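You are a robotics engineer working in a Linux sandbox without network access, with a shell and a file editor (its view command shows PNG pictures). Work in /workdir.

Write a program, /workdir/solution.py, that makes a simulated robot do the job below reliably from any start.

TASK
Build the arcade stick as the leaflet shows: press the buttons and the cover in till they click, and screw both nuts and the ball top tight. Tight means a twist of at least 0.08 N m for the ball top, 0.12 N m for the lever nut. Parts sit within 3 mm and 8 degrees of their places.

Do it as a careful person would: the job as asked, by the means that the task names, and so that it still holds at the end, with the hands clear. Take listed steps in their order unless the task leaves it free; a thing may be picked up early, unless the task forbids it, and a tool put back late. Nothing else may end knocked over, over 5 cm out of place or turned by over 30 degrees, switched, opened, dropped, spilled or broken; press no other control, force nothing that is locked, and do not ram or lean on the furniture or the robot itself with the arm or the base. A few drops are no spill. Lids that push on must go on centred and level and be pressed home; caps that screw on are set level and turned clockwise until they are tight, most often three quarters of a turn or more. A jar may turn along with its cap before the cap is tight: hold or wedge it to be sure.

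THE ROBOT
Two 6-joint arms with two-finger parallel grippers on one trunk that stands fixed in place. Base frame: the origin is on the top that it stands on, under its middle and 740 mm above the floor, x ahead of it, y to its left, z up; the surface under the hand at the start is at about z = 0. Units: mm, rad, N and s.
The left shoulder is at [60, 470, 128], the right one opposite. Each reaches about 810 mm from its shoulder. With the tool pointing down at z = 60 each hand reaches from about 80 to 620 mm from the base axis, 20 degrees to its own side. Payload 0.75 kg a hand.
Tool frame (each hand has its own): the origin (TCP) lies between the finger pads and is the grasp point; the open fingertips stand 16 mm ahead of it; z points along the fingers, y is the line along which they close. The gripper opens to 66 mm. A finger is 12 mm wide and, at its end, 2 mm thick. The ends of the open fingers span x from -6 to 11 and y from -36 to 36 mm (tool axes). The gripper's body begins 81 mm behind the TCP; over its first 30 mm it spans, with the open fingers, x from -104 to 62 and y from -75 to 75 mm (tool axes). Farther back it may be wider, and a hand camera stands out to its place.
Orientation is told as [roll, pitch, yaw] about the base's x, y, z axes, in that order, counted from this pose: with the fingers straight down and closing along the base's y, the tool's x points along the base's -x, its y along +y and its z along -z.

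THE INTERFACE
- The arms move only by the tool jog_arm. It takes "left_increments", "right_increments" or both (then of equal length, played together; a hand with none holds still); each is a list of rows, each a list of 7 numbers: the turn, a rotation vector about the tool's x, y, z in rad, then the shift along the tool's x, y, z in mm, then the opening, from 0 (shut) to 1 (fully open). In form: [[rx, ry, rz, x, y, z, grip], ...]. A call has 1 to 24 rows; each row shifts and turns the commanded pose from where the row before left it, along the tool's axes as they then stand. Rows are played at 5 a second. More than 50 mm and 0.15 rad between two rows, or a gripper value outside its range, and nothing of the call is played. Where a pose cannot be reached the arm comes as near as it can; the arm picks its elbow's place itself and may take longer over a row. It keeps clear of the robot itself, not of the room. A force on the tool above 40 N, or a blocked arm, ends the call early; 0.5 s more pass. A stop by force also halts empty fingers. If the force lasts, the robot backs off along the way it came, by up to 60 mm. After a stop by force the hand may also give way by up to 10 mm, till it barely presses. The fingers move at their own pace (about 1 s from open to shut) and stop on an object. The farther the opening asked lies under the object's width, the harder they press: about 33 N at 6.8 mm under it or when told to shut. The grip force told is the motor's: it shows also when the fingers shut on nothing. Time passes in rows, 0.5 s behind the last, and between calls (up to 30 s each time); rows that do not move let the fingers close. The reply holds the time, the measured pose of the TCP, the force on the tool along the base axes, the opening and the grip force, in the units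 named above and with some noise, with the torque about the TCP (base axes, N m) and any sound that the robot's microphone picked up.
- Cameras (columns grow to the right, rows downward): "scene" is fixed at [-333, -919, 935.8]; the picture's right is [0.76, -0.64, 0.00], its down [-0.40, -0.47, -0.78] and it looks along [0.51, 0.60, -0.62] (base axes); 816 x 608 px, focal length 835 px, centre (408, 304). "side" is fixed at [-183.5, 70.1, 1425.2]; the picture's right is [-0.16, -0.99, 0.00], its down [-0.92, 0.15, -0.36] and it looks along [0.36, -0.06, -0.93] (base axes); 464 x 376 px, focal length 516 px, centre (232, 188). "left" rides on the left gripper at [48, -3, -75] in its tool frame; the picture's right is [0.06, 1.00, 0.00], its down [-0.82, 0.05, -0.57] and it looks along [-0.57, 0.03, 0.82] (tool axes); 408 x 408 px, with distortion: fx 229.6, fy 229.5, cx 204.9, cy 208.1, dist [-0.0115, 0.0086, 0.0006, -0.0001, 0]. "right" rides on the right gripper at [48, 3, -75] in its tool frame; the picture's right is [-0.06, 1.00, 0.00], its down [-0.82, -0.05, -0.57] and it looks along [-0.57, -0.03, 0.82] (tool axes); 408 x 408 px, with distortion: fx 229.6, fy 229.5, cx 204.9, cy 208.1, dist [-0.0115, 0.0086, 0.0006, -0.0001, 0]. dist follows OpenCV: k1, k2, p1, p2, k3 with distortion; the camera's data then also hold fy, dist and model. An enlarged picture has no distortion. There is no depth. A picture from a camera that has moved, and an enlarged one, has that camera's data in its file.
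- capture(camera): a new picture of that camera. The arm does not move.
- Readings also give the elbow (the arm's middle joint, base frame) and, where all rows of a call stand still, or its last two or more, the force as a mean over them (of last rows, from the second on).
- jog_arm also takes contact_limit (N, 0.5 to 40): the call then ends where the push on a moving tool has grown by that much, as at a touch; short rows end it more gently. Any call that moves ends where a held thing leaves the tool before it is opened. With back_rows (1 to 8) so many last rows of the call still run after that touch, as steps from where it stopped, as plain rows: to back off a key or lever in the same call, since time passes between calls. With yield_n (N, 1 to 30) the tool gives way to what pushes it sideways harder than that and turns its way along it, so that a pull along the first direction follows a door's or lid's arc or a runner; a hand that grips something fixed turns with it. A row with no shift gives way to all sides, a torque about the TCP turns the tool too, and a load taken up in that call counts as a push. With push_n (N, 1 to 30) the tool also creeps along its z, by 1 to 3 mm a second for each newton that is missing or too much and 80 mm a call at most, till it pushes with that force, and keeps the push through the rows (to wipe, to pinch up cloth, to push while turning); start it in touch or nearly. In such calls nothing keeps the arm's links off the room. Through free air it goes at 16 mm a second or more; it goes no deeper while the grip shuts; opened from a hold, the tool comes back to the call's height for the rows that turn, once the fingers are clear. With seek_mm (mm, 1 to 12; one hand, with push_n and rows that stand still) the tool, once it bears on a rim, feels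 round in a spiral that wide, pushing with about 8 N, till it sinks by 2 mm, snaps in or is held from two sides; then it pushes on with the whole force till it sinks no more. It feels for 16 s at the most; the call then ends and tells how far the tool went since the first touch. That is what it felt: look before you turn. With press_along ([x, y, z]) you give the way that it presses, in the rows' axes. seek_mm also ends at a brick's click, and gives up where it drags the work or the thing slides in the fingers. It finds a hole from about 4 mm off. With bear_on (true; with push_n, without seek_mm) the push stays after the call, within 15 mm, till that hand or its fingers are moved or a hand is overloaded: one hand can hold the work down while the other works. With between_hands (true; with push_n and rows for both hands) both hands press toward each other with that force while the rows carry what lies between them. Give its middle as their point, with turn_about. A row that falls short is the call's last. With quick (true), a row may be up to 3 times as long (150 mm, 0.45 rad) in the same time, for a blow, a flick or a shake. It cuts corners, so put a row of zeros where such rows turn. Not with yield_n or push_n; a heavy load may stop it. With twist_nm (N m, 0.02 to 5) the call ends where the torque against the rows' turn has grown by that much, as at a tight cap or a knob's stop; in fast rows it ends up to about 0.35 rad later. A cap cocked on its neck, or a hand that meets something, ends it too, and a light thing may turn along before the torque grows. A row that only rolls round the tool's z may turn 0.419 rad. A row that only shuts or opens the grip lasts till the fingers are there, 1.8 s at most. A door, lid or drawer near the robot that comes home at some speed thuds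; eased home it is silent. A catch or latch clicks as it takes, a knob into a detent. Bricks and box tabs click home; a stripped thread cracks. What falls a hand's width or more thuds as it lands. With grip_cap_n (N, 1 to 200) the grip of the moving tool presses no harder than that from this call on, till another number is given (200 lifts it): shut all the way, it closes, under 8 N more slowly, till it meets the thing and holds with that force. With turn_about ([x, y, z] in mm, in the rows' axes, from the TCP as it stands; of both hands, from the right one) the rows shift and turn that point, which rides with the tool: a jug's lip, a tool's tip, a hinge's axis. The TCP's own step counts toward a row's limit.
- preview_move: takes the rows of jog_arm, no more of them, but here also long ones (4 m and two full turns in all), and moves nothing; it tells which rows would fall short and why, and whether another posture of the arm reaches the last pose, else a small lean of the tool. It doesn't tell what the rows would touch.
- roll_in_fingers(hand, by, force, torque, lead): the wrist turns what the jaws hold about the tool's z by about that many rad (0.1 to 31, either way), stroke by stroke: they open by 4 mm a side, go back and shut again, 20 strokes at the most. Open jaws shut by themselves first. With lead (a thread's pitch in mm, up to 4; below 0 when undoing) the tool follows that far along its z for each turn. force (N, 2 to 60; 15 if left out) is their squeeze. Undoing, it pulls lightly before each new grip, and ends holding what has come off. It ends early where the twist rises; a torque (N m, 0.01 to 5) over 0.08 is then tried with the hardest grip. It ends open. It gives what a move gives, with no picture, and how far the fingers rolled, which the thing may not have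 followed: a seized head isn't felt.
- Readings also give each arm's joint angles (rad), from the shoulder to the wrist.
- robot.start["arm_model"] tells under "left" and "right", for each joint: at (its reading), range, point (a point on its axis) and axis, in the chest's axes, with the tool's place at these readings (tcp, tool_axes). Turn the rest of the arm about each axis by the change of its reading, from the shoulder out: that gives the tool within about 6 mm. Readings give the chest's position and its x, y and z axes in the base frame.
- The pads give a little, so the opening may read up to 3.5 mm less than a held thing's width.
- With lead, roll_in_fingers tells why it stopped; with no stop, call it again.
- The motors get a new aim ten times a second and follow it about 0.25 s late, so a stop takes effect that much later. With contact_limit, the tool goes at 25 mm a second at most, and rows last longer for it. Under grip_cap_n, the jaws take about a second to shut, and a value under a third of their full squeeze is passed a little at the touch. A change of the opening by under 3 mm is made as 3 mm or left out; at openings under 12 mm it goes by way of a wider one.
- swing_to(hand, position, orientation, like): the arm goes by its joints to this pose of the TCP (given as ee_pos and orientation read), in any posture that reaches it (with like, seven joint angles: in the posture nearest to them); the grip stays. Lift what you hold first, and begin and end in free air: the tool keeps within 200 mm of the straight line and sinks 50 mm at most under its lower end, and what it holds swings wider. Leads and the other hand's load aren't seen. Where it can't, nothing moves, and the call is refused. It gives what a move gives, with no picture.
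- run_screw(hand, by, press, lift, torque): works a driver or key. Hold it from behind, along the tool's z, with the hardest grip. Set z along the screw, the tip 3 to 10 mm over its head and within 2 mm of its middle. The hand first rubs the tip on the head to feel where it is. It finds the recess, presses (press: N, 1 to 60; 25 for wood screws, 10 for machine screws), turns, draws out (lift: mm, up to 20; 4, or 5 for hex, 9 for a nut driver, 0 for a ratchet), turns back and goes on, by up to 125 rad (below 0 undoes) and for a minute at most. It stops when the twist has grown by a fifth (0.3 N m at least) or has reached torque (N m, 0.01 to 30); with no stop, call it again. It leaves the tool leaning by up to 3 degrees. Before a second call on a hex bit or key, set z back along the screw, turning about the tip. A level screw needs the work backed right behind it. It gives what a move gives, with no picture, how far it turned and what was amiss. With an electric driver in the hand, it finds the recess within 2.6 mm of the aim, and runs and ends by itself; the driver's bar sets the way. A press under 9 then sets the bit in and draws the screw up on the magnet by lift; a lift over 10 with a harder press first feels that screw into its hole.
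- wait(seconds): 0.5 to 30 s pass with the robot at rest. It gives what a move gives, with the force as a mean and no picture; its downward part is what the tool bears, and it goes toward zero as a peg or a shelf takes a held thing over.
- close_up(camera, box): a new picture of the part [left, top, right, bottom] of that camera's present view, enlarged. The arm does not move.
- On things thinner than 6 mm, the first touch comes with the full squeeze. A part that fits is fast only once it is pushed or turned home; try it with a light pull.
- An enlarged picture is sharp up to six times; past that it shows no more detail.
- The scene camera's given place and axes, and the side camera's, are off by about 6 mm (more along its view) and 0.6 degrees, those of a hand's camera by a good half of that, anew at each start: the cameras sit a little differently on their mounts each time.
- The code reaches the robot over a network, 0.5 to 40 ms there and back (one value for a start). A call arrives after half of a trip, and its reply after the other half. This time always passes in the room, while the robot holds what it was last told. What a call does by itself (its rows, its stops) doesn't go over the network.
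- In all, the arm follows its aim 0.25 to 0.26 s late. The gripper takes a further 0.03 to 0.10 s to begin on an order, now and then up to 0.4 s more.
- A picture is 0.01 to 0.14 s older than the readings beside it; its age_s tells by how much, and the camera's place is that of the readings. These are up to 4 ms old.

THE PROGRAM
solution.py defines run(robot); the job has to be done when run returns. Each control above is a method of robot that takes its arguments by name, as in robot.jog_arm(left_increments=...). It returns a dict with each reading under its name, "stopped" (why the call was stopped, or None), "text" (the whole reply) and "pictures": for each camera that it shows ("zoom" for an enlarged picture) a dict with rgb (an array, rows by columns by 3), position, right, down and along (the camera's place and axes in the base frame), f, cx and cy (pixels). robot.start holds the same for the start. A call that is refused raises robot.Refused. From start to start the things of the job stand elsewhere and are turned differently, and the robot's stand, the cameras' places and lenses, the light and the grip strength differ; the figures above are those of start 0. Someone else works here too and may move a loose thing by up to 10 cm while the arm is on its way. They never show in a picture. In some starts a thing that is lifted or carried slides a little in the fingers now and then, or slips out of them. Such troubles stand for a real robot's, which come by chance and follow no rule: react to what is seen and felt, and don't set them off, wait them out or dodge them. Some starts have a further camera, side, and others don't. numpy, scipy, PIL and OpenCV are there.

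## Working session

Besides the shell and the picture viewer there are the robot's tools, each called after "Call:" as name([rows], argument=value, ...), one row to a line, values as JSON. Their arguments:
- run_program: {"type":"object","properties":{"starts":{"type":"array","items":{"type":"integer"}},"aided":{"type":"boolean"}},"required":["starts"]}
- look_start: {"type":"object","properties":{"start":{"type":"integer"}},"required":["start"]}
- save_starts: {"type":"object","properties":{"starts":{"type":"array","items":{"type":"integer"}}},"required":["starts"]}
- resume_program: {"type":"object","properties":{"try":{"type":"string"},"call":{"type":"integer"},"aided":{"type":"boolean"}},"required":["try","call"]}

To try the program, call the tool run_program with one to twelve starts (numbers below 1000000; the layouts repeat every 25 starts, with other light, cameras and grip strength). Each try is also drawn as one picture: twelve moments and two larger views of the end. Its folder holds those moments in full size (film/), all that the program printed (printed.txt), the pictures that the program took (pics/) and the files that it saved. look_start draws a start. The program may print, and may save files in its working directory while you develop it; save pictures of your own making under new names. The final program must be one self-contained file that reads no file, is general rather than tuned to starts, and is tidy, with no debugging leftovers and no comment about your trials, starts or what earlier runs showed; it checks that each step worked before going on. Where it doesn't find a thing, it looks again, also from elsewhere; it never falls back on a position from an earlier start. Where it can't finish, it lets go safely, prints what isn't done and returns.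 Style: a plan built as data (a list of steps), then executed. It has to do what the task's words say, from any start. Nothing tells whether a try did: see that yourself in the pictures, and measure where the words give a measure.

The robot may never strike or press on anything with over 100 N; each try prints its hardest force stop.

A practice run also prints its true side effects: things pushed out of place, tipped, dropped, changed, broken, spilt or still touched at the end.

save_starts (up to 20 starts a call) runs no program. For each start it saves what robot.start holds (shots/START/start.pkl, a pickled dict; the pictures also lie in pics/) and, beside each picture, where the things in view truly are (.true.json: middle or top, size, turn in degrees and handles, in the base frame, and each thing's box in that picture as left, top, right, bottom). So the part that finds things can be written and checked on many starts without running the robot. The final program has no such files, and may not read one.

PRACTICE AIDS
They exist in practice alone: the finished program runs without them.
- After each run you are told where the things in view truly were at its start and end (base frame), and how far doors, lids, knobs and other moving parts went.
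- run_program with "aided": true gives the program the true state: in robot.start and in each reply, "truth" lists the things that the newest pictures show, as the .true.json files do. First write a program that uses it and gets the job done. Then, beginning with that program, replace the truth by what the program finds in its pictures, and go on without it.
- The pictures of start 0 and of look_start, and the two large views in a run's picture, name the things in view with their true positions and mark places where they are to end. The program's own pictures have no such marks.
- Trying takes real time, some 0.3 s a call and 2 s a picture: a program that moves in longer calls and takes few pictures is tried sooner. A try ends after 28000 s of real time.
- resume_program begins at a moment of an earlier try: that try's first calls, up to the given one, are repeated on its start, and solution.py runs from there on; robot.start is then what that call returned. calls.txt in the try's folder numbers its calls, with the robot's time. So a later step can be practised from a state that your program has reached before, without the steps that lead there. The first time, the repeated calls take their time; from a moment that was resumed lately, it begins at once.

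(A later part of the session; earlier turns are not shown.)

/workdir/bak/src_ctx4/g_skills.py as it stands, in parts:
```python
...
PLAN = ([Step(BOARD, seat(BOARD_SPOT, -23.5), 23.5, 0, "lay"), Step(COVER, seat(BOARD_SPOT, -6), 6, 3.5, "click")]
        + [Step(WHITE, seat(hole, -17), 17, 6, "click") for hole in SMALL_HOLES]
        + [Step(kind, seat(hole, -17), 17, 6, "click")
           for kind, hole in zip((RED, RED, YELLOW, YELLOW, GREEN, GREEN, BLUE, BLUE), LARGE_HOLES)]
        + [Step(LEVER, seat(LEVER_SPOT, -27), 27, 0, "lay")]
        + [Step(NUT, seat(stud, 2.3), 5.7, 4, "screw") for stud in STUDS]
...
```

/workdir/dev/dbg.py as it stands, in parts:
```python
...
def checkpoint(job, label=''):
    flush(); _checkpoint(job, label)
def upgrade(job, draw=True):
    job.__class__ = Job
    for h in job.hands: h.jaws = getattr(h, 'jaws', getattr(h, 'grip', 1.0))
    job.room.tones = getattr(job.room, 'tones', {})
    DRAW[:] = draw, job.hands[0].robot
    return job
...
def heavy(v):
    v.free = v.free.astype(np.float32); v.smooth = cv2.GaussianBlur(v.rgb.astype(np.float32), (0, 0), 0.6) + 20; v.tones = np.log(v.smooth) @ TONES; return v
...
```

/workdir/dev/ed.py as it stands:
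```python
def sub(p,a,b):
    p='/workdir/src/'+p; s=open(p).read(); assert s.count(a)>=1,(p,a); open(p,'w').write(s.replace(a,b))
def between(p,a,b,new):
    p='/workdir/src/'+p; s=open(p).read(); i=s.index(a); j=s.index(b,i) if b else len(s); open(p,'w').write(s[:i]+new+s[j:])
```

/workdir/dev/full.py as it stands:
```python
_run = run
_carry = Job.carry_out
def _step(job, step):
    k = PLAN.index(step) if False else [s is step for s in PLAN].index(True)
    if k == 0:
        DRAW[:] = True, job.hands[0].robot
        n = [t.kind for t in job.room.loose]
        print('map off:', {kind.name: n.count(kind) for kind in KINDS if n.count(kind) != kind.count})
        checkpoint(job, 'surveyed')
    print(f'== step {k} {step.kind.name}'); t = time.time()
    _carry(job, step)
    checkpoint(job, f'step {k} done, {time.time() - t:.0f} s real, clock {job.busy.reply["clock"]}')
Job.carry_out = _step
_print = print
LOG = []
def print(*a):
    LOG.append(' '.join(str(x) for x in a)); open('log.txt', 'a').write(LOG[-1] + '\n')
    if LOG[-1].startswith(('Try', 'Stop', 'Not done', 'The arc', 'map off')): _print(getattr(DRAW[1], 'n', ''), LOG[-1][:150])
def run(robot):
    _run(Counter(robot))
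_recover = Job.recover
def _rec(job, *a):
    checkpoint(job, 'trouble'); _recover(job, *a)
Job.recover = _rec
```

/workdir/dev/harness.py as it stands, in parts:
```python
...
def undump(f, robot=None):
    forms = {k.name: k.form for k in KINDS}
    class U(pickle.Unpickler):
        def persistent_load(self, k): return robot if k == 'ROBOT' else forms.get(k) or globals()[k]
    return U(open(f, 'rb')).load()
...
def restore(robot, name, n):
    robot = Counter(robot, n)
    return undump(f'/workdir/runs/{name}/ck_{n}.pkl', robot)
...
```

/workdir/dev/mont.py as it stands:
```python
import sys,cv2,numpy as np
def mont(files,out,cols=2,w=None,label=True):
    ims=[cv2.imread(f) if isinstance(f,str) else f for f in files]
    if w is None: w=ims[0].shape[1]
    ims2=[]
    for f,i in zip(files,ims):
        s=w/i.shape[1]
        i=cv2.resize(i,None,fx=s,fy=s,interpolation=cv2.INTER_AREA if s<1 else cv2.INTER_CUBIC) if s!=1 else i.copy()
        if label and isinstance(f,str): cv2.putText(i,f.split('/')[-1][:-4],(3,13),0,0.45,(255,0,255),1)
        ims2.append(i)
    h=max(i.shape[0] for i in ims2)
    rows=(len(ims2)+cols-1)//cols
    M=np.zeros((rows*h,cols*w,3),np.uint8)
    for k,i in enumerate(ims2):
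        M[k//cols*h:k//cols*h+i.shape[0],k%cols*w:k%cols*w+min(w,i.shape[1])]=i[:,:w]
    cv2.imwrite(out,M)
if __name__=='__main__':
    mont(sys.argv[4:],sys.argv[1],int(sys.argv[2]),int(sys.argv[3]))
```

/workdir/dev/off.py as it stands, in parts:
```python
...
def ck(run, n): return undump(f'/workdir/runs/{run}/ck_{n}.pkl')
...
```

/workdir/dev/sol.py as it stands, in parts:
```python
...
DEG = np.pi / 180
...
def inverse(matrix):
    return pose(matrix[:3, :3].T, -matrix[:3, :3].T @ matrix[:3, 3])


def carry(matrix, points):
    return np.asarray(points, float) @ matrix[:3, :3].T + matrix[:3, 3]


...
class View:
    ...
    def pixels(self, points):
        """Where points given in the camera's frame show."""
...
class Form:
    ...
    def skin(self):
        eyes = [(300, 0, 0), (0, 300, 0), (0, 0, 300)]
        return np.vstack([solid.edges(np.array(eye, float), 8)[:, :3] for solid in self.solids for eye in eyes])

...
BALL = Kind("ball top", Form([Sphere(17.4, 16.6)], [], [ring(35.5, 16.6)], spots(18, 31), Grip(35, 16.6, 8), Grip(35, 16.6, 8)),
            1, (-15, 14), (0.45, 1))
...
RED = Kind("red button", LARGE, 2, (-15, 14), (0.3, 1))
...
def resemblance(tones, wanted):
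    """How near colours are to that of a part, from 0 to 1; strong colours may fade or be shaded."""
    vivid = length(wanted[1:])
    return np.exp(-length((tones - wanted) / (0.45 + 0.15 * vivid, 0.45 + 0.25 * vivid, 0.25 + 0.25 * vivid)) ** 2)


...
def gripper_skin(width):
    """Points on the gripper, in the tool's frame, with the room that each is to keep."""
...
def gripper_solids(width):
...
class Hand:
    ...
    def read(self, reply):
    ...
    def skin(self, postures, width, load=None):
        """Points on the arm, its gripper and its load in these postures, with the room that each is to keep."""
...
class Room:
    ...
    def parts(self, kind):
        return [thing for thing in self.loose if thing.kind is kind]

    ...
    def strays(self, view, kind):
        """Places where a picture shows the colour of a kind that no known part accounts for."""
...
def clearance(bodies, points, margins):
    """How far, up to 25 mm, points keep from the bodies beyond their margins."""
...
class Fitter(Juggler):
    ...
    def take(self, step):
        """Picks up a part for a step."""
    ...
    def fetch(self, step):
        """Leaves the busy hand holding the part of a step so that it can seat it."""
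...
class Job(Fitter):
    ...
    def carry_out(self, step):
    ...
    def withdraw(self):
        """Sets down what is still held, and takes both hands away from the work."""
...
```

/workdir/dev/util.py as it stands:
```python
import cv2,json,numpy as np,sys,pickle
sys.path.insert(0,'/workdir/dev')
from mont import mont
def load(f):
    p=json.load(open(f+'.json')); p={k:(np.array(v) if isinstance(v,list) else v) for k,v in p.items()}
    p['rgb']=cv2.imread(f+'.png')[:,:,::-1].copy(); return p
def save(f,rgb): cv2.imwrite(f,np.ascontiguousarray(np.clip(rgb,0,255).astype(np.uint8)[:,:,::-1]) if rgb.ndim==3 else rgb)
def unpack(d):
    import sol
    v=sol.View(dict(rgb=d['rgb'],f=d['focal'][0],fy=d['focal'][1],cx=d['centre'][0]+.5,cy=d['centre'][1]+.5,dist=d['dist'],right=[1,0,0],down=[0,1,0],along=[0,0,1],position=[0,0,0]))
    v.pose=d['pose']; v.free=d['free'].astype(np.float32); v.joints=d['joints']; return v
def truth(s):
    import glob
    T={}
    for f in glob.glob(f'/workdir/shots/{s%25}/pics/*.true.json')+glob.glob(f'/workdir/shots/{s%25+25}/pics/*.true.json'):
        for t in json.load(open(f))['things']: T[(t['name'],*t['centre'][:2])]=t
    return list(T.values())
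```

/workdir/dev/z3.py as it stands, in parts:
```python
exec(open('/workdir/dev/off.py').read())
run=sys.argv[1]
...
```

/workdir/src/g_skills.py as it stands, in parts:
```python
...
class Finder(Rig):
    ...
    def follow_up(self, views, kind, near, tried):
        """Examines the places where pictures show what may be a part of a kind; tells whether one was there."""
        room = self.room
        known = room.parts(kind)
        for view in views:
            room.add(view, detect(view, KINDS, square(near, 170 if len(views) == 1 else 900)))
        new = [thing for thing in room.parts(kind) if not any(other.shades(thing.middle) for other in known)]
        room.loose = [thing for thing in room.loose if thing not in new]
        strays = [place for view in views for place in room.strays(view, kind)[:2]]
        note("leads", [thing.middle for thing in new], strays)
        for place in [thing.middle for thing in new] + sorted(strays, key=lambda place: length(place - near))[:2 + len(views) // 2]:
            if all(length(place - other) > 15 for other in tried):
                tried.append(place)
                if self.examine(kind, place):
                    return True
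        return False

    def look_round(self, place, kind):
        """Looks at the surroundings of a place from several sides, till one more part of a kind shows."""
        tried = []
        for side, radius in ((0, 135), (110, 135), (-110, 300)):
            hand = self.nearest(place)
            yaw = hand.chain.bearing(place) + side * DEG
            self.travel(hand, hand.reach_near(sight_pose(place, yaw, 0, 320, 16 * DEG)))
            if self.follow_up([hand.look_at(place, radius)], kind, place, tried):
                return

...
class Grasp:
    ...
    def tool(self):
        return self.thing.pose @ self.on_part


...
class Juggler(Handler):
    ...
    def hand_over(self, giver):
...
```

```bash
cd /workdir; cut -c1-220 runs/038_start53/log.txt; ls runs/038_start53/*.jpg | tr '\n' ' '; python3 dev/mont.py v/a.png 1 1300 runs/038_start53/x*.jpg
```

```text
== step 5 red button
83   grasp right [ 280.92 -309.55    4.  ] 0.66 45.7 0.0 True
86     raw [ 0.02  0.05 -1.75  0.33 -0.21 -0.  ] 401 702
88     raw [ 0.13  0.2  -0.45  0.33 -0.23 -0.  ] 430 698
90   width 31.8 [ 0.4   0.43 -0.71] [-0.3, 0.7, 9.0]
91     tipped  [-0.15 -0.23 -0.12  0.2  -0.25 -0.  ] 436 594
91     in hand [-0.21 -0.27 -0.13  0.06 -0.06 -0.  ] 424 595 w 31.8
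91   held [ 4.23 -0.04 28.46]
Try DROP red button at [ 271.18 -216.13  111.07] 25.11203945187976
Trying again: the red button has slipped out
[ck 94] trouble
97   leads [] []
99   leads [] []
102   leads [] []
102   grasp right [ 414.16 -106.      0.  ] 1.11 45.7 0.0 True
104     raw [ 0.04  0.07 -0.51  0.28 -0.08  0.  ] 391 696
106     raw [ 0.01 -0.33 -0.37  0.27 -0.03 -0.  ] 455 694
108   width 32.0 [-0.03 -0.44 -1.52] [0.4, 0.4, 7.4]
109     tipped  [ 0.1   0.14  0.18  0.23 -0.15  0.  ] 436 585
109     in hand [ 0.06  0.08  0.2   0.07 -0.04  0.  ] 429 585 w 32.0
109   held [ 2.86 -0.01 27.33]
113     tipped  [-0.18  0.05  0.36  0.37  0.29  0.  ] 430 585
113     in hand [-0.09 -0.08  0.43  0.06  0.01 -0.  ] 430 583 w 32.0
113   held [ 2.84  0.02 27.17]
114     case [ 0.21  0.04 -0.17] [ 0.11  0.03 -0.  ] 366 379
116     case [ 0.01 -0.36 -0.02] [ 0.06 -0.11 -0.  ] 274 283
116   off [ 0.49 -0.39  3.3 ]
118     case [-0.16  0.31  0.01] [ 0.07 -0.1   0.01] 274 280
118   off [ 0.11 -0.63  2.41]
119   down 11.5 [-0.42  0.49 10.54] [0.4, 0.7, 2.5]
120   down 6.0 [-0.59 -0.41  5.96] [0.0, 2.3, 14.3]
124     case [ 0.31 -0.23  0.03] [0.11 0.03 0.01] 526 534
125   seated [ 0.04  0.19  1.53  0.07  0.   -0.  ] 420 662 True
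129   push 9 [-0.65 -1.4   0.98] [2.8, 5.5, 16.8] 1
[ck 130] step 5 done, 86 s real, clock 193.6
== step 2 white button
130   grasp right [ 281.46 -247.21    4.  ] 0.62 39.7 0.0 True
Trying again: the white button is no longer where it was
[ck 132] trouble
133   grasp right [ 283.9  -263.12    4.  ] 0.57 39.7 0.0 True
135     raw [-0.01 -0.    0.29  0.25 -0.24 -0.  ] 337 566
137     raw [ 0.05 -0.16 -0.21  0.25 -0.28  0.  ] 354 563
142   width 26.0 [1.93 1.76 1.54] [-0.4, -0.7, 0.9]
143     tipped  [ 0.22  0.19 -0.18  0.27 -0.29  0.  ] 323 484
143     in hand [ 0.15  0.13 -0.19  0.06 -0.05  0.  ] 323 484 w 26.0
143   held [ 6.06 -0.02 30.58]
Try DROP white button at [ 313.89 -138.8   130.83] 48.97845524964858
Trying again: the white button has slipped out
[ck 146] trouble
149   leads [] [array([ 318.42, -137.06,   63.85]), array([ 240.44, -165.58,   63.85])]
157     located [(101, np.float64(0.45), 158), (8, np.float64(0.35), 156), (-160, np.float64(0.2), 153), (-316, np.float64(0.14), 87), (-444, np.float64(0.08), 77), (-249, np.float64(0.18), 80), (635, np.float64(0.73), 3
157     locate time 9.79
157   examined white button [ 318.42 -137.06   63.85] [ 322.33 -135.9    58.14] 0.73 34.8
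157     coloured [0.88 0.97 0.99]
157   grasp right [ 412.41 -275.7     4.  ] 1.15 39.7 0.0 True
160     raw [-0.03 -0.    0.6  -0.25 -0.26 -0.  ] 353 570
162     raw [-0.08 -0.05 -0.11 -0.13 -0.28 -0.  ] 374 566
164   width 26.0 [ 0.32  0.71 -1.43] [-0.2, 0.8, 6.0]
165     tipped  [-0.38  0.27 -0.26  0.08 -0.33 -0.  ] 301 464
165     in hand [-0.48  0.24 -0.24  0.   -0.06 -0.  ] 296 461 w 26.0
165   held [ 3.81 -0.03 27.84]
168     tipped  [-0.02  0.07  0.11  0.09 -0.16  0.  ] 297 463
168     in hand [-0.05  0.04  0.09  0.01 -0.03  0.  ] 296 463 w 26.0
168   held [ 3.84 -0.02 27.83]
169     case [-0.29  0.05  0.11] [-0.02 -0.07 -0.01] 319 335
171     case [0.52 0.58 0.14] [-0.05  0.02  0.04] 235 257
171   off [ 0.98 -1.51  5.37]
173     case [-0.21 -0.3   0.23] [-0.1   0.06 -0.01] 228 245
173   off [1.5 2.4 4.2]
175     case [-0.03 -0.08 -0.27] [-0.07  0.04 -0.04] 223 247
175   off [0.43 0.52 3.64]
176   down 11.5 [-0.85 -0.4  11.09] [1.0, 2.1, 2.2]
177   down 6.0 [-0.    0.4   5.92] [-6.9, -8.6, 3.4]
181     case [-0.09  0.15  0.2 ] [-0.16  0.05  0.04] 319 329
182   seated [-0.7  -0.05  2.11 -0.05 -0.06  0.  ] 345 534 True
186   push 9 [-0.88  0.01  2.01] [2.8, 1.2, 16.6] 0
187   push 15 [-0.48 -0.38  0.83] [6.0, 6.8, 22.1] 1
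[ck 188] step 2 done, 130 s real, clock 306.1
runs/038_start53/_t.jpg runs/038_start53/f0097.jpg runs/038_start53/f0099.jpg runs/038_start53/f0102.jpg runs/038_start53/f0149.jpg runs/038_start53/o0086.jpg runs/038_start53/o0088.jpg runs/038_start53/o0091.jpg runs/038_start53/o0104.jpg runs/038_start53/o0106.jpg runs/038_start53/o0109.jpg runs/038_start53/o0113.jpg runs/038_start53/o0114.jpg runs/038_start53/o0116.jpg runs/038_start53/o0118.jpg runs/038_start53/o0124.jpg runs/038_start53/o0125.jpg runs/038_start53/o0135.jpg runs/038_start53/o0137.jpg runs/038_start53/o0143.jpg runs/038_start53/o0160.jpg runs/038_start53/o0162.jpg runs/038_start53/o0165.jpg runs/038_start53/o0168.jpg runs/038_start53/o0169.jpg runs/038_start53/o0171.jpg runs/038_start53/o0173.jpg runs/038_start53/o0175.jpg runs/038_start53/o0181.jpg runs/038_start53/o0182.jpg runs/038_start53/x0157.jpg 
```

View /workdir/v/a.png

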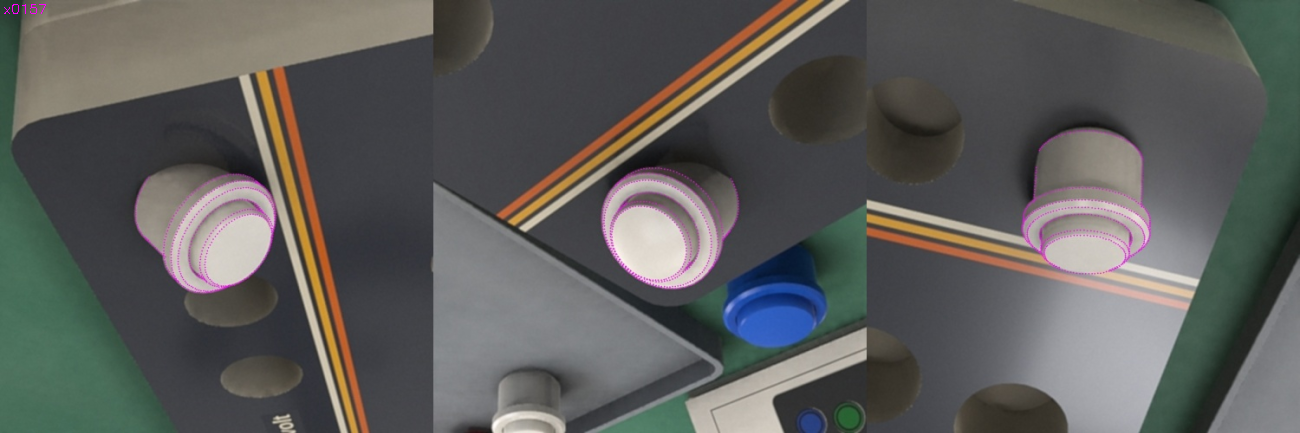

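```bash
cd /workdir; python3 dev/mont.py v/a.png 3 520 runs/038_start53/f0097.jpg runs/038_start53/f0099.jpg runs/038_start53/f0102.jpg; sed -n '/^.*\] 13[6-9] /p;/\] 14[0-2] /p' runs/038_start53/trace.txt | cut -c1-200
```

```text
[0.4+1.7s c=203.9] 136 jog_arm right rows=7 p=[291.5, -257.5, 58.2] F=[1.1, 0.7, 2.1] w=40.0 g=0.1 stop=None ["right joints allow a turn about the tool's z of: [2.967, -2.967]"]
[0.0+0.6s c=None] 137 close_up {'camera': 'right', 'box': [84, 10, 324, 250]}
[0.1+1.4s c=206.0] 138 jog_arm right rows=7 p=[291.1, -257.9, 31.6] F=[0.6, 1.0, 2.1] w=40.0 g=0.0 stop=None ["right joints allow a turn about the tool's z of: [2.967, -2.967]"]
[0.0+1.3s c=207.7] 139 jog_arm right rows=6 p=[291.7, -257.4, 32.0] F=[0.0, 0.4, -2.9] w=40.0 g=0.0 stop=None ["right joints allow a turn about the tool's z of: [2.967, -2.967]"]
[0.0+1.2s c=209.4] 140 jog_arm right rows=6 p=[291.7, -257.3, 32.7] F=[1.4, 1.1, -3.4] w=40.0 g=0.2 stop=None ["right joints allow a turn about the tool's z of: [2.967, -2.967]"]
[0.0+1.2s c=211.2] 141 jog_arm right rows=6 p=[292.1, -256.3, 34.2] F=[-0.2, -1.1, -0.9] w=40.0 g=0.1 stop=None ["right joints allow a turn about the tool's z of: [2.967, -2.967]"]
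[0.0+0.9s c=212.1] 142 jog_arm right rows=1 p=[291.9, -255.9, 34.3] F=[-0.4, -0.7, 0.9] w=26.0 g=33.0 stop=None ["right joints allow a turn about the tool's z of: [2.967, -2.967]"]
```

View /workdir/v/a.png

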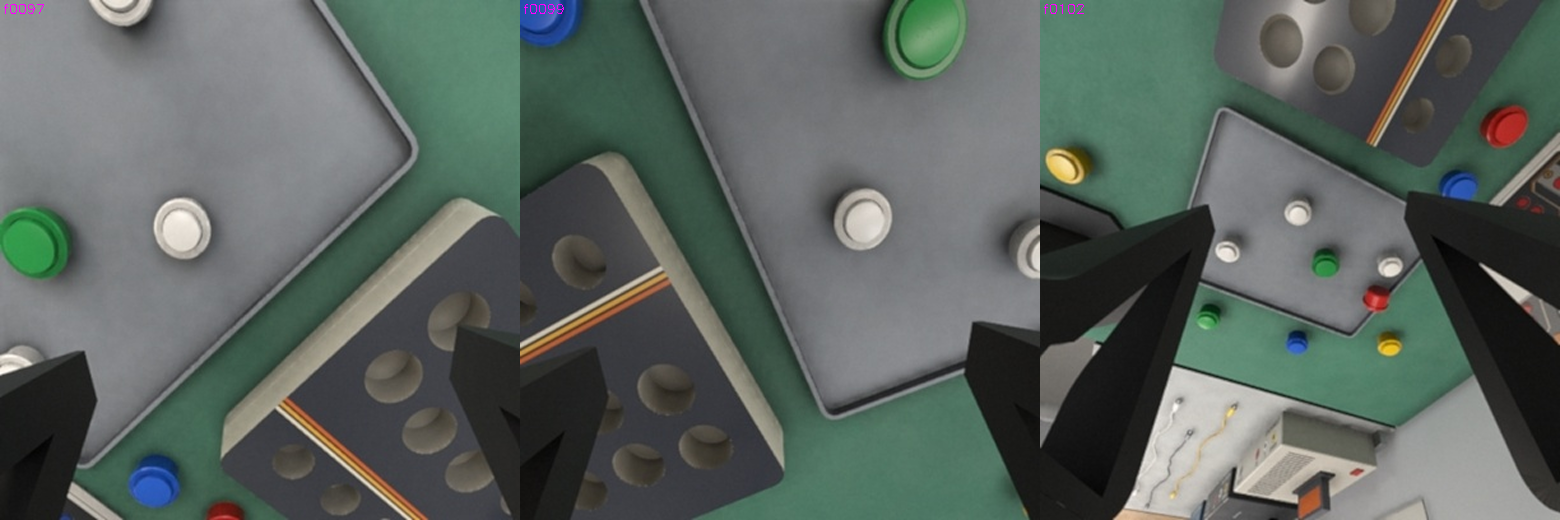

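```bash
cd /workdir; cat > dev/z4.py <<'E'
exec(open('/workdir/dev/off.py').read()); exec(open('/workdir/dev/dbg.py').read())
ims=[]
for f in sys.argv[1:]:
    views,kind,near,room=undump(f); v=heavy(views[0]); w=room.tones[kind]
    a=resemblance(v.tones,w); im=v.rgb[:,:,::-1].copy()
    S=room.strays(v,kind); print(f,kind.name,w,S)
    for k,p in enumerate(S):
        cv2.circle(im,tuple(int(x) for x in v.pixels(carry(inverse(v.pose),p))),14,(255,0,255) if k else (255,255,0),1)
    ims+=[cv2.resize(im,(408,408)),cv2.resize(np.uint8(255*a)[:,:,None].repeat(3,2),(408,408))]
mont(ims,'/workdir/v/a.png',4)
E
python3 dev/z4.py runs/038_start53/fu_102.pkl runs/038_start53/fu_149.pkl
```

```text
runs/038_start53/fu_102.pkl red button [ 4.53  2.52 -1.07] [array([ 435.68, -333.23,   14.  ])]
runs/038_start53/fu_149.pkl white button [5.38 0.13 0.01] [array([ 318.42, -137.06,   63.85]), array([ 240.44, -165.58,   63.85]), array([ 469.93, -207.2 ,   13.85]), array([ 469.9 , -123.78,   13.85]), array([ 234.7 , -217.22,   13.85]), array([315.  , -21.09,  63.85]), array([ 315.66, -286.44,   13.85]), array([ 418.27, -228.23,   13.85])]
```

View /workdir/v/a.png

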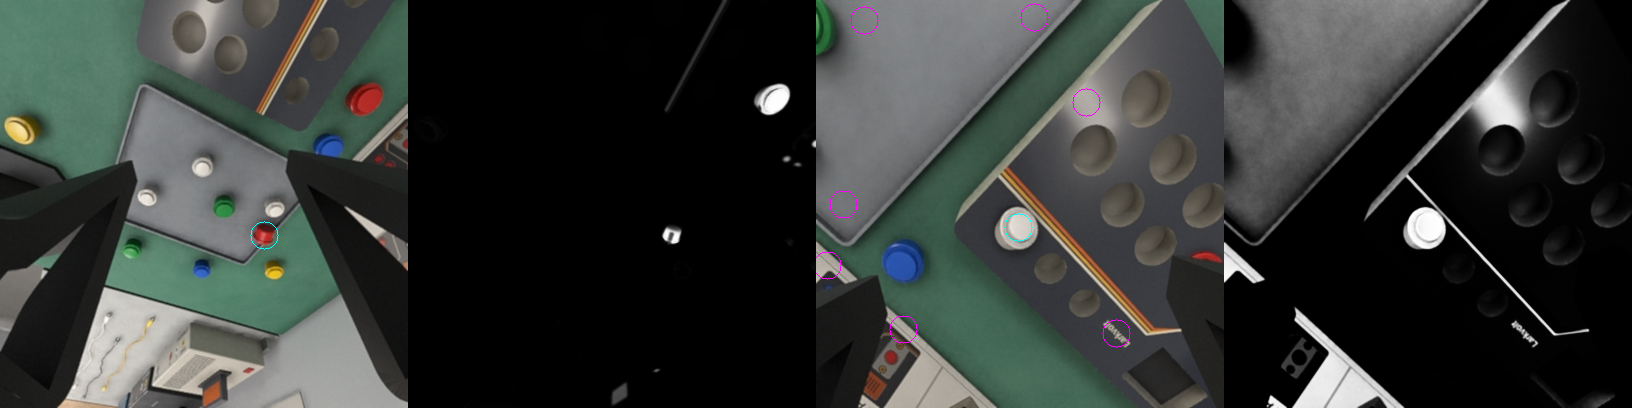

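```bash
cd /workdir; python3 - <<'E'
exec(open('/workdir/dev/ed.py').read())
sub('g_skills.py','''        known = room.parts(kind)
        for view in views:''','''        known, strays = room.parts(kind), [place for view in views for place in room.strays(view, kind)[:2]]
        for view in views:''')
sub('g_skills.py','''        strays = [place for view in views for place in room.strays(view, kind)[:2]]
''','')
sub('g_skills.py','((0, 135), (110, 135), (-110, 300))','((0, 160), (120, 300), (-120, 300))')
E
cat > dev/r1.py <<'E'

def run(robot):
    job = upgrade(restore(robot, '036_start53', 83))
    for k, side in ((5, -90), (14, 180)):
        step = PLAN[k]
        job.take(step)
        hand = job.busy; form = step.kind.form
        rel = hand.held.pose
        fingers = [(inverse(rel), gripper_solids(hand.width))]
        opts = []
        for yaw in form.rescue.yaws:
            on = form.rescue.tool(yaw, 0 if side != 180 else 32 * DEG, 0, side * DEG); skin = gripper_skin(form.rescue.width + 12)
            opts.append((clearance(fingers, carry(on, skin[:, :3]), skin[:, 3]), yaw, on))
        gap, yaw, on = max(opts, key=lambda e: e[0]); print('gap', gap)
        job.takes = lambda taker, held: [Grasp(taker, held, form.rescue, on, form.rescue.width + 12, 1)]
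        job.hand_over(hand); del job.takes
        checkpoint(job, 'handed')
        job.carry_out(step) if k == 5 else job.fetch(step)
    job.withdraw()
E
dev/build.sh dev/harness.py dev/dbg.py dev/full.py dev/drop.py dev/r1.py; python3 - <<'E'
exec(open('/workdir/dev/off.py').read())
print([(t.kind.name,t.place) for t in ck('038_start53',130).room.loose if t.kind in (BALL,RED)], PLAN[14].kind.name)
E
```

```text
2583 solution.py
[('ball top', array([227.79, 310.4 ,   4.  ])), ('ball top', array([ 430.52, -328.48,    4.  ]))] nut
```

Call:
resume_program(try="036_start53", call=83)

```text
start 53: the program crashed; ended at 321 s after 133 calls; force stops 0; side effects: stick nut is still touched; stick leaflet is still touched; picture: runs/039_start53/film.png
truly, at the start (base frame, mm): arcade stick case middle [260.0, -22.0, 29.0], turned -87.0 degrees; lever unit middle [217.0, 442.0, 35.0], turned -90.0 degrees; shaft sleeve middle [521.0, 398.0, 16.0], turned -179.0 degrees; dust disc middle [288.0, 358.0, 9.0], turned 95.0 degrees; encoder board middle [290.0, 232.0, 11.0], turned -90.0 degrees; large push button middle [284.0, -310.0, 17.0], turned -90.0 degrees; large push button middle [417.0, -106.0, 13.0], turned 114.0 degrees; large push button middle [63.0, -324.0, 13.0], turned -21.0 degrees; large push button middle [506.0, -398.0, 13.0], turned 151.0 degrees; large push button middle [247.0, -466.0, 13.0], turned 43.0 degrees; large push button middle [346.0, -310.0, 17.0], turned -90.0 degrees; large push button middle [381.0, -458.0, 13.0], turned -21.0 degrees; large push button middle [422.0, -168.0, 13.0], turned 18.0 degrees; small push button middle [236.0, -343.0, 17.0], turned -146.0 degrees; small push button middle [284.0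, -248.0, 17.0], turned -90.0 degrees; small push button middle [415.0, -276.0, 17.0], turned 89.0 degrees
truly, at the end (base frame, mm): arcade stick case middle [260.0, -22.0, 29.0], turned -87.0 degrees; lever unit middle [217.0, 442.0, 35.0], turned -90.0 degrees; shaft sleeve middle [521.0, 398.0, 16.0], turned -179.0 degrees; dust disc middle [288.0, 358.0, 9.0], turned 95.0 degrees; encoder board middle [290.0, 232.0, 11.0], turned -90.0 degrees; large push button middle [243.0, -17.0, 46.0], turned 18.0 degrees; large push button middle [417.0, -106.0, 13.0], turned 114.0 degrees; large push button middle [63.0, -324.0, 13.0], turned -21.0 degrees; large push button middle [506.0, -398.0, 13.0], turned 151.0 degrees; large push button middle [247.0, -466.0, 13.0], turned 43.0 degrees; large push button middle [346.0, -310.0, 17.0], turned -90.0 degrees; large push button middle [381.0, -458.0, 13.0], turned -21.0 degrees; large push button middle [422.0, -168.0, 13.0], turned 18.0 degrees; small push button middle [236.0, -343.0, 17.0], turned -146.0 degrees; small push button middle [284.0, -248.0, 17.0], turned -90.0 degrees; small push button middle [415.0, -276.0, 17.0], turned 89.0 degrees
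Traceback (most recent call last):
  File "solution.py", line 2582, in run
    job.carry_out(step) if k == 5 else job.fetch(step)
                                       ~~~~~~~~~^^^^^^
  File "solution.py", line 2167, in fetch
    self.hand_over(hand)
    ~~~~~~~~~~~~~~^^^^^^
  File "solution.py", line 2055, in hand_over
    self.park(self.other(self.busy))
    ~~~~~~~~~^^^^^^^^^^^^^^^^^^^^^^^
  File "solution.py", line 1596, in park
    self.travel(hand, hand.reach(aside))
    ~~~~~~~~~~~^^^^^^^^^^^^^^^^^^^^^^^^^
  File "solution.py", line 1587, in travel
    raise Trouble(f"the {hand.side} hand finds no free way")
<run_path>.Trouble: the right hand finds no free way
```

```bash
cd /workdir; cut -c1-220 runs/039_start53/log.txt; cut -c1-210 runs/039_start53/trace.txt | grep -v "close_up\|capture" | sed 's/\["[a-z]* joints allow.*//' | tail -75
```

```text
83   grasp right [ 280.92 -309.55    4.  ] 0.66 45.7 0.0 True
86     raw [ 0.02  0.03 -1.67  0.28 -0.18 -0.  ] 396 702
88     raw [ 0.18  0.05 -0.26  0.35 -0.21 -0.  ] 444 698
90   width 31.8 [ 0.02 -0.31 -0.47] [-0.5, 0.1, 9.5]
91     tipped  [-0.02 -0.11 -0.29  0.18 -0.34 -0.  ] 423 592
91     in hand [-0.12 -0.16 -0.24  0.06 -0.07  0.  ] 414 592 w 31.8
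91   held [ 3.35 -0.03 28.75]
gap 11.198107787693662
92   hand over right 1 5.66 90.0 90.01 [0.88 0.11 1.76 1.03 0.67 0.24] [0.92 0.16 1.25 0.36 1.29 2.43]
96     raw [ 2.05 -2.54  0.72 -0.84 -0.29 -0.  ] 264 385
98     raw [-0.16  0.15  0.01 -0.17 -0.02  0.  ] 224 285
100   width 31.8 [ 0.14  0.14 -1.85] [0.7, 0.9, 1.3]
104     tipped  [-0.73  0.89  0.37  0.6   0.18 -0.  ] 402 466
104     in hand [-0.66  0.7   0.4   0.15  0.06 -0.  ] 407 466 w 31.8
104   held [-13.13  -0.02   9.17]
[ck 104] handed
== step 5 red button
104   hand over left 1.87 5.0 0.0 90.08 [0.75 0.37 1.4  1.09 1.28 1.47] [ 1.12  0.08  1.35 -0.07  1.14  1.67]
108     raw [ 0.48  1.64  0.96  1.87 -0.85 -0.  ] 442 666
110     raw [ 0.35 -0.38 -0.04 -0.26 -0.04 -0.  ] 447 654
113   width 31.8 [ 0.65 -0.12 -0.12] [-0.1, -0.4, -1.0]
117     tipped  [-0.76 -0.6   0.45 -0.2   0.87 -0.  ] 438 593
117     in hand [-0.38 -0.5   0.21 -0.05  0.04  0.  ] 434 600 w 31.8
117   held [ 4.64 -0.09 28.59]
120     tipped  [-0.54 -0.1   0.44 -0.13  1.07 -0.  ] 427 590
120     in hand [-0.15 -0.07  0.37 -0.07  0.09  0.  ] 413 595 w 31.8
120   held [ 4.67 -0.04 28.47]
121     case [ 0.34 -0.16  0.08] [ 0.11 -0.    0.03] 379 391
123     case [-0.04 -0.24  0.23] [ 0.09 -0.12 -0.03] 284 295
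123   off [0.94 0.19 3.63]
125     case [-0.31  0.19  0.12] [ 0.05 -0.14  0.02] 290 294
125   off [2.09 0.97 4.25]
127     case [ 0.13  0.14 -0.01] [ 0.06 -0.14  0.03] 281 290
127   off [1.33 0.45 4.11]
129     case [ 0.11 -0.31 -0.01] [ 0.07 -0.06 -0.02] 275 293
129   off [0.15 0.6  4.04]
130   down 11.5 [-0.59  1.13 14.66] [-0.4, -1.1, 9.7]
133     tipped  [-0.5  -0.14  0.37 -0.09  1.02  0.  ] 424 590
133     in hand [-0.12 -0.1   0.26 -0.07  0.08 -0.  ] 424 595 w 31.8
133   held [ 4.74 -0.03 28.39]
134     case [ 0.02  0.34 -0.12] [ 0.12  0.01 -0.02] 377 388
136     case [-0.21 -0.1   0.04] [ 0.03 -0.11  0.03] 284 290
136   off [1.74 0.65 4.25]
138     case [0.21 0.03 0.19] [ 0.08 -0.1  -0.  ] 265 275
138   off [-0.61 -1.98  2.37]
140     case [-0.12  0.1   0.15] [ 0.07 -0.1  -0.01] 278 295
140   off [0.84 1.01 4.22]
142     case [ 0.22 -0.28  0.14] [ 0.06 -0.08 -0.02] 274 280
142   off [ 1.03 -0.98  3.14]
144     case [-0.38  0.18  0.07] [ 0.06 -0.09  0.02] 280 294
144   off [0.59 0.18 3.9 ]
145   down 11.5 [ 0.96  1.44 16.16] [-0.5, 0.4, 14.6]
148     tipped  [-0.41 -0.12  0.3  -0.07  0.84 -0.  ] 433 590
148     in hand [-0.11 -0.09  0.22 -0.06  0.09 -0.  ] 421 593 w 31.8
148   held [ 4.81 -0.02 28.32]
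149     case [ 0.09 -0.18  0.12] [ 0.14 -0.   -0.02] 382 394
151     case [ 0.02  0.27 -0.06] [ 0.03 -0.11  0.02] 278 281
151   off [2.15 0.25 3.32]
153     case [ 0.12 -0.16  0.26] [ 0.06 -0.1  -0.01] 272 273
153   off [ 1.5  -0.76  3.12]
155     case [-0.15 -0.13  0.04] [ 0.09 -0.1   0.02] 276 283
155   off [ 0.28 -1.09  4.61]
157     case [0.12 0.06 0.27] [ 0.05 -0.11 -0.03] 284 291
157   off [0.4  0.8  4.14]
158   down 11.5 [ 0.91  0.65 16.03] [0.0, -0.4, 13.7]
161     tipped  [-0.42 -0.14  0.23 -0.23  0.97 -0.  ] 425 589
161     in hand [-0.02 -0.04  0.08 -0.07  0.07 -0.  ] 406 593 w 31.8
161   held [ 4.84 -0.03 28.29]
162     case [ 0.13  0.06 -0.  ] [ 0.13  0.01 -0.01] 373 385
164     case [-0.09 -0.05 -0.01] [ 0.13 -0.08 -0.02] 279 296
164   off [0.09 0.65 2.81]
166     case [-0.    0.04  0.05] [ 0.09 -0.05  0.03] 285 296
166   off [0.73 0.32 3.11]
168     case [ 0.05 -0.14 -0.07] [ 0.12 -0.06 -0.02] 286 302
168   off [ 0.12 -0.43  4.31]
169   down 11.5 [ 0.46 -0.63 10.  ] [0.0, 1.7, 2.2]
170   down 6.0 [0.32 0.07 5.21] [-0.1, -0.5, 8.3]
174     case [ 0.03  0.17 -0.31] [ 0.1  -0.04  0.04] 523 532
175   seated [-0.3   0.01  1.05  0.06 -0.03 -0.  ] 422 661 True
179   push 9 [-0.59 -0.15  1.62] [1.9, 5.2, 18.2] 0
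180   push 15 [-0.79 -0.23  1.14] [4.9, 9.9, 20.8] 1
[ck 181] step 5 done, 127 s real, clock 251.4
181   grasp left [351.18 206.28   4.  ] 1.0 32 0.0 True
185     raw [ 0.07 -0.07 -3.98 -0.    0.01 -0.  ] 151 266
187     raw [-0.12 -0.15 -1.14 -0.06 -0.05  0.  ] 174 266
189   width 17.7 [-0.21  0.29 -0.26] [-1.0, -0.1, 3.4]
190     tipped  [ 0.32 -0.04  0.35  0.14 -1.64  0.  ] 132 150
190     in hand [-0.19  0.06  0.79 -0.01 -0.01 -0.  ] 128 150 w 17.7
190   held [ 3.01 -0.08 19.85]
gap 10.556705978395073
191   hand over left 1 8.89 148.0 148.0 [ 1.11  0.04  1.78 -0.12  0.44 -1.43] [0.55 0.52 1.67 1.63 1.61 0.99]
196     raw [-2.54 -0.29  3.13 -1.28  1.03 -0.  ] 156 261
198     raw [ 0.33  0.86 -0.97  0.7  -1.07 -0.  ] 173 256
201   width 17.7 [ 0.08  0.69 -1.1 ] [3.5, 4.4, 0.4]
206     tipped  [-0.56 -0.69  3.06  8.64 -6.35  0.11] 164 227
206     in hand [-0.19 -0.34  1.87 -0.    0.01 -0.  ] 158 215 w 17.7
206   held [ 3.28 -0.11 11.  ]
[ck 206] handed
206   hand over right 4.65 6.39 0.0 147.87 [0.72 0.89 0.95 1.55 1.91 1.36] [ 1.43  0.02  1.64 -0.8   1.02 -0.4 ]
210     raw [ 2.56  1.17 -1.7   0.04 -0.97 -0.  ] 181 259
212     raw [ 0.1  -0.52 -1.75 -1.74 -0.56 -0.  ] 201 257
214   width 17.7 [-0.2  -1.16 -0.56] [-3.1, 5.7, 0.9]
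[2.6+5.4s c=154.1] 105 jog_arm left rows=12 p=[306.9, 9.2, 228.7] F=[-0.9, 0.7, 1.2] w=31.8 g=33.2 stop=None 
[0.0+1.0s c=154.8] 106 jog_arm left rows=1 p=[307.1, 9.3, 227.7] F=[0.4, -0.4, -0.5] w=31.8 g=33.2 stop=None 
[0.1+4.0s c=158.6] 107 jog_arm right rows=16 p=[280.4, -35.6, 291.1] F=[-2.3, -4.3, -3.2] w=65.8 g=0.1 stop=None 
[0.7+2.7s c=161.3] 109 jog_arm right rows=7 p=[289.3, -14.0, 253.1] F=[0.1, -0.6, 1.4] w=45.7 g=0.1 stop=None 
[0.8+2.8s c=164.0] 111 jog_arm right rows=7 p=[297.9, -4.5, 229.0] F=[0.7, 0.3, 2.8] w=45.7 g=0.0 stop=None 
[0.0+2.1s c=165.7] 112 jog_arm right rows=6 p=[298.3, -3.8, 231.7] F=[-0.8, -2.5, -1.8] w=45.7 g=0.1 stop=None 
[0.0+1.4s c=166.8] 113 jog_arm right rows=1 p=[298.0, -3.3, 232.4] F=[-0.1, -0.4, -1.0] w=31.8 g=33.8 stop=None 
[0.0+1.1s c=167.7] 114 jog_arm left rows=1 p=[306.9, 9.1, 228.0] F=[-0.5, 1.7, -1.2] w=40.8 g=0.1 stop=None 
[0.0+3.1s c=170.5] 115 jog_arm left rows=11 p=[337.2, 61.1, 264.3] F=[0.1, -0.7, -1.7] w=40.8 g=0.0 stop=None 
[0.0+4.1s c=174.0] 116 jog_arm left rows=15 p=[329.7, 397.1, 242.5] F=[4.4, -1.5, 1.7] w=40.8 g=0.1 stop=None 
[1.1+6.4s c=180.5] 118 jog_arm right rows=24 p=[251.0, -5.2, 138.1] F=[-2.3, -6.0, -0.3] w=31.8 g=33.2 stop=None 
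[0.0+2.0s c=182.6] 119 jog_arm right rows=8 p=[238.7, -7.3, 108.8] F=[-1.9, -4.3, -0.1] w=31.8 g=32.4 stop=None 
[0.0+2.0s c=185.4] 122 jog_arm right rows=7 p=[237.9, -9.2, 81.3] F=[0.1, 1.7, 1.8] w=31.8 g=32.9 stop=None 
[0.0+1.8s c=187.2] 124 jog_arm right rows=6 p=[239.1, -8.4, 81.9] F=[1.0, 0.8, 1.7] w=31.8 g=32.7 stop=None 
[0.0+1.8s c=189.0] 126 jog_arm right rows=6 p=[238.4, -8.9, 81.7] F=[-1.0, -2.8, -0.4] w=31.8 g=32.7 stop=None 
[0.0+1.9s c=190.8] 128 jog_arm right rows=6 p=[237.4, -9.0, 81.6] F=[0.5, 0.7, 1.2] w=31.8 g=33.0 stop=None 
[0.1+2.2s c=192.8] 130 jog_arm right rows=7 p=[236.6, -8.6, 75.4] F=[-0.4, -1.1, 9.7] w=31.8 g=32.6 stop=None 
[0.0+1.7s c=194.5] 131 jog_arm right rows=6 p=[238.8, -9.5, 85.5] F=[-0.5, -0.4, -0.8] w=31.8 g=32.8 stop=None 
[0.1+2.0s c=196.4] 132 jog_arm right rows=6 p=[237.8, -9.3, 108.7] F=[0.0, 0.1, 0.0] w=31.8 g=33.2 stop=None 
[0.0+1.8s c=199.1] 135 jog_arm right rows=7 p=[239.0, -8.6, 81.8] F=[0.4, 0.3, 1.5] w=31.8 g=32.9 stop=None 
[0.0+2.1s c=200.9] 137 jog_arm right rows=6 p=[236.5, -11.4, 79.9] F=[0.3, 1.1, 0.3] w=31.8 g=32.9 stop=None 
[0.0+2.0s c=202.7] 139 jog_arm right rows=6 p=[238.0, -8.4, 81.9] F=[-0.9, -3.2, -0.2] w=31.8 g=33.4 stop=None 
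[0.0+1.9s c=204.4] 141 jog_arm right rows=6 p=[238.1, -10.3, 80.6] F=[0.8, 0.4, 1.1] w=31.8 g=33.0 stop=None 
[0.0+1.9s c=206.2] 143 jog_arm right rows=6 p=[237.5, -9.1, 81.5] F=[-0.5, -3.3, 0.8] w=31.8 g=33.3 stop=None 
[0.0+2.2s c=208.2] 145 jog_arm right rows=7 p=[238.4, -8.0, 76.9] F=[-0.5, 0.4, 14.6] w=31.8 g=32.7 stop=None 
[0.0+1.8s c=209.9] 146 jog_arm right rows=6 p=[238.3, -8.6, 85.5] F=[-0.3, 2.2, 0.3] w=31.8 g=33.1 stop=None 
[0.1+2.0s c=211.8] 147 jog_arm right rows=6 p=[237.8, -7.9, 109.0] F=[-0.7, 0.1, 0.0] w=31.8 g=33.4 stop=None 
[0.0+2.4s c=214.6] 150 jog_arm right rows=7 p=[240.6, -9.8, 80.9] F=[0.7, 1.5, 2.3] w=31.8 g=33.5 stop=None 
[0.0+2.2s c=216.3] 152 jog_arm right rows=6 p=[239.8, -10.9, 80.4] F=[-1.3, -5.4, -0.8] w=31.8 g=33.0 stop=None 
[0.0+1.9s c=218.1] 154 jog_arm right rows=6 p=[238.6, -11.0, 82.1] F=[-0.8, -3.3, -0.1] w=31.8 g=32.8 stop=None 
[0.0+2.0s c=220.0] 156 jog_arm right rows=6 p=[238.5, -9.1, 81.4] F=[1.0, 2.8, -0.4] w=31.8 g=32.8 stop=None 
[0.0+2.2s c=222.0] 158 jog_arm right rows=7 p=[239.4, -9.6, 76.9] F=[0.0, -0.4, 13.7] w=31.8 g=33.0 stop=None 
[0.0+1.9s c=223.7] 159 jog_arm right rows=6 p=[239.1, -10.8, 85.3] F=[1.1, -0.5, -0.9] w=31.8 g=33.0 stop=None 
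[0.2+1.9s c=225.6] 160 jog_arm right rows=6 p=[237.9, -10.4, 106.7] F=[0.7, 0.9, 1.0] w=31.8 g=32.8 stop=None 
[0.0+2.2s c=228.4] 163 jog_arm right rows=7 p=[235.9, -8.4, 80.4] F=[-0.2, -0.1, 1.9] w=31.8 g=33.2 stop=None 
[0.0+1.9s c=230.1] 165 jog_arm right rows=6 p=[236.7, -8.4, 80.4] F=[2.1, 6.9, -0.2] w=31.8 g=32.8 stop=None 
[0.0+1.9s c=231.9] 167 jog_arm right rows=6 p=[236.0, -9.2, 81.8] F=[-0.8, 2.9, 0.4] w=31.8 g=32.9 stop=None 
[0.1+1.8s c=233.9] 169 jog_arm right rows=7 p=[236.5, -9.8, 70.5] F=[0.0, 1.7, 2.2] w=31.8 g=33.2 stop=None 
[0.0+2.3s c=235.6] 170 jog_arm right rows=6 p=[236.3, -9.1, 65.7] F=[-0.1, -0.5, 8.3] w=31.8 g=32.8 stop=None 
[0.0+2.2s c=237.8] 171 jog_arm right rows=1 p=[236.1, -10.2, 66.3] F=[-0.5, -4.6, 0.1] w=40.8 g=0.0 stop=None 
[0.0+1.4s c=239.9] 172 jog_arm right rows=8 p=[235.9, -11.6, 107.7] F=[1.0, 0.6, -3.1] w=40.8 g=0.1 stop=None 
[0.0+1.3s c=241.7] 173 jog_arm right rows=6 p=[242.7, -10.2, 104.3] F=[-0.9, -2.1, 0.9] w=65.8 g=0.2 stop=None 
[0.1+1.1s c=243.4] 176 jog_arm right rows=1 p=[243.6, -11.3, 101.2] F=[-2.0, -5.6, -0.1] w=0.0 g=23.9 stop=None 
[0.0+1.3s c=245.1] 177 jog_arm right rows=6 p=[238.1, -10.4, 83.2] F=[0.4, 0.2, 1.4] w=0.0 g=24.5 stop=None 
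[0.0+1.6s c=247.0] 178 jog_arm right rows=7 p=[237.9, -10.2, 75.8] F=[0.0, 0.1, 14.9] w=0.0 g=24.4 stop=None 
[0.0+1.7s c=248.4] 179 jog_arm right rows=4 p=[237.6, -10.8, 75.3] F=[1.9, 5.2, 18.2] w=0.0 g=24.2 stop=None 
[0.0+1.6s c=249.7] 180 jog_arm right rows=4 p=[237.4, -10.9, 74.8] F=[4.9, 9.9, 20.8] w=0.0 g=24.1 stop=None 
[0.0+1.4s c=251.4] 181 jog_arm right rows=6 p=[239.7, -12.0, 98.9] F=[1.2, 0.7, -2.1] w=0.0 g=23.8 stop=None 
[0.8+3.9s c=257.5] 182 jog_arm right rows=24 p=[359.1, -302.8, 198.2] F=[3.3, 2.8, -0.7] w=0.0 g=23.9 stop=None 
[0.0+1.7s c=260.0] 183 jog_arm right rows=9 p=[335.8, -402.7, 237.0] F=[3.1, 1.8, 0.3] w=0.0 g=24.5 stop=None 
[0.0+1.7s c=262.7] 184 jog_arm left rows=10 p=[355.0, 203.1, 96.5] F=[-3.8, 1.9, -0.2] w=65.8 g=0.1 stop=None 
[0.4+1.5s c=265.0] 186 jog_arm left rows=7 p=[354.9, 202.8, 51.1] F=[0.9, 0.2, 2.1] w=31.8 g=0.1 stop=None 
[0.1+1.4s c=267.0] 188 jog_arm left rows=7 p=[354.1, 203.8, 24.4] F=[0.2, 0.3, 2.1] w=31.8 g=0.1 stop=None 
[0.0+1.2s c=267.9] 189 jog_arm left rows=1 p=[353.9, 204.1, 23.3] F=[-1.0, -0.1, 3.4] w=17.7 g=32.6 stop=None 
[0.4+3.1s c=270.2] 191 jog_arm left rows=7 p=[353.7, 203.8, 68.1] F=[-0.1, 0.4, -2.4] w=17.7 g=32.7 stop=None 
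[0.8+7.4s c=276.5] 192 jog_arm left rows=24 p=[309.3, 33.3, 209.3] F=[1.0, -1.7, -0.3] w=17.7 g=33.3 stop=None 
[0.0+1.6s c=277.6] 193 jog_arm left rows=3 p=[297.6, 12.2, 227.0] F=[-0.1, -0.4, -2.2] w=17.7 g=32.9 stop=None 
[0.0+0.9s c=278.3] 194 jog_arm left rows=1 p=[296.4, 12.0, 226.6] F=[-0.6, 0.6, -1.4] w=17.7 g=33.6 stop=None 
[0.1+5.3s c=282.7] 195 jog_arm right rows=19 p=[334.6, -66.8, 193.3] F=[1.5, -0.4, 0.8] w=66.0 g=0.0 stop=None 
[0.4+2.8s c=285.2] 197 jog_arm right rows=7 p=[313.6, -24.1, 200.3] F=[-2.1, -2.9, 0.8] w=32.0 g=0.0 stop=None 
[0.3+2.6s c=287.4] 199 jog_arm right rows=7 p=[299.9, -3.1, 201.7] F=[-0.6, 0.6, -2.7] w=32.0 g=0.1 stop=None 
[0.0+2.0s c=289.2] 200 jog_arm right rows=6 p=[299.7, -3.2, 202.0] F=[3.8, 3.8, -1.8] w=32.0 g=0.0 stop=None 
[0.0+1.2s c=290.1] 201 jog_arm right rows=1 p=[299.5, -3.1, 202.4] F=[3.5, 4.4, 0.4] w=17.7 g=32.9 stop=None 
[0.0+1.1s c=291.0] 202 jog_arm left rows=1 p=[297.5, 12.5, 227.0] F=[1.0, -1.0, 1.2] w=27.5 g=0.2 stop=None 
[0.0+3.2s c=293.8] 203 jog_arm left rows=11 p=[269.6, 59.5, 268.6] F=[3.2, -4.6, 0.9] w=27.5 g=0.0 stop=None 
[0.0+6.2s c=299.1] 204 jog_arm left rows=24 p=[348.1, 328.4, 247.8] F=[2.8, -2.1, 0.2] w=27.5 g=0.0 stop=None 
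[0.0+2.4s c=301.1] 205 jog_arm left rows=7 p=[328.4, 398.3, 243.1] F=[3.4, -1.5, 1.3] w=27.5 g=0.1 stop=None 
[2.5+5.9s c=306.1] 207 jog_arm right rows=10 p=[305.7, -2.5, 201.1] F=[-6.1, -5.2, 0.1] w=17.7 g=33.3 stop=None 
[0.0+0.8s c=306.8] 208 jog_arm right rows=1 p=[305.8, -2.7, 203.5] F=[-4.1, -3.1, -1.5] w=17.7 g=33.2 stop=None 
[0.0+6.2s c=312.2] 209 jog_arm left rows=24 p=[242.8, 33.1, 266.0] F=[-0.1, 1.7, 0.3] w=65.6 g=0.1 stop=None 
[0.4+2.6s c=314.5] 211 jog_arm left rows=7 p=[276.8, 14.3, 243.6] F=[-1.7, 4.2, -1.4] w=31.6 g=0.1 stop=None 
[0.3+2.4s c=316.8] 213 jog_arm left rows=7 p=[294.5, 2.9, 228.0] F=[-1.4, 4.7, -0.5] w=31.6 g=0.0 stop=None 
[0.0+1.2s c=317.7] 214 jog_arm left rows=1 p=[295.0, 2.5, 227.0] F=[-3.1, 5.7, 0.9] w=17.7 g=33.2 stop=None 
[0.0+1.0s c=318.6] 215 jog_arm right rows=1 p=[306.1, -2.8, 204.5] F=[3.0, 2.3, 0.3] w=27.5 g=0.1 stop=None 
[0.0+3.0s c=321.4] 216 jog_arm right rows=11 p=[367.0, -34.4, 198.1] F=[-7.5, -5.1, 0.4] w=27.5 g=0.0 stop=None 
```

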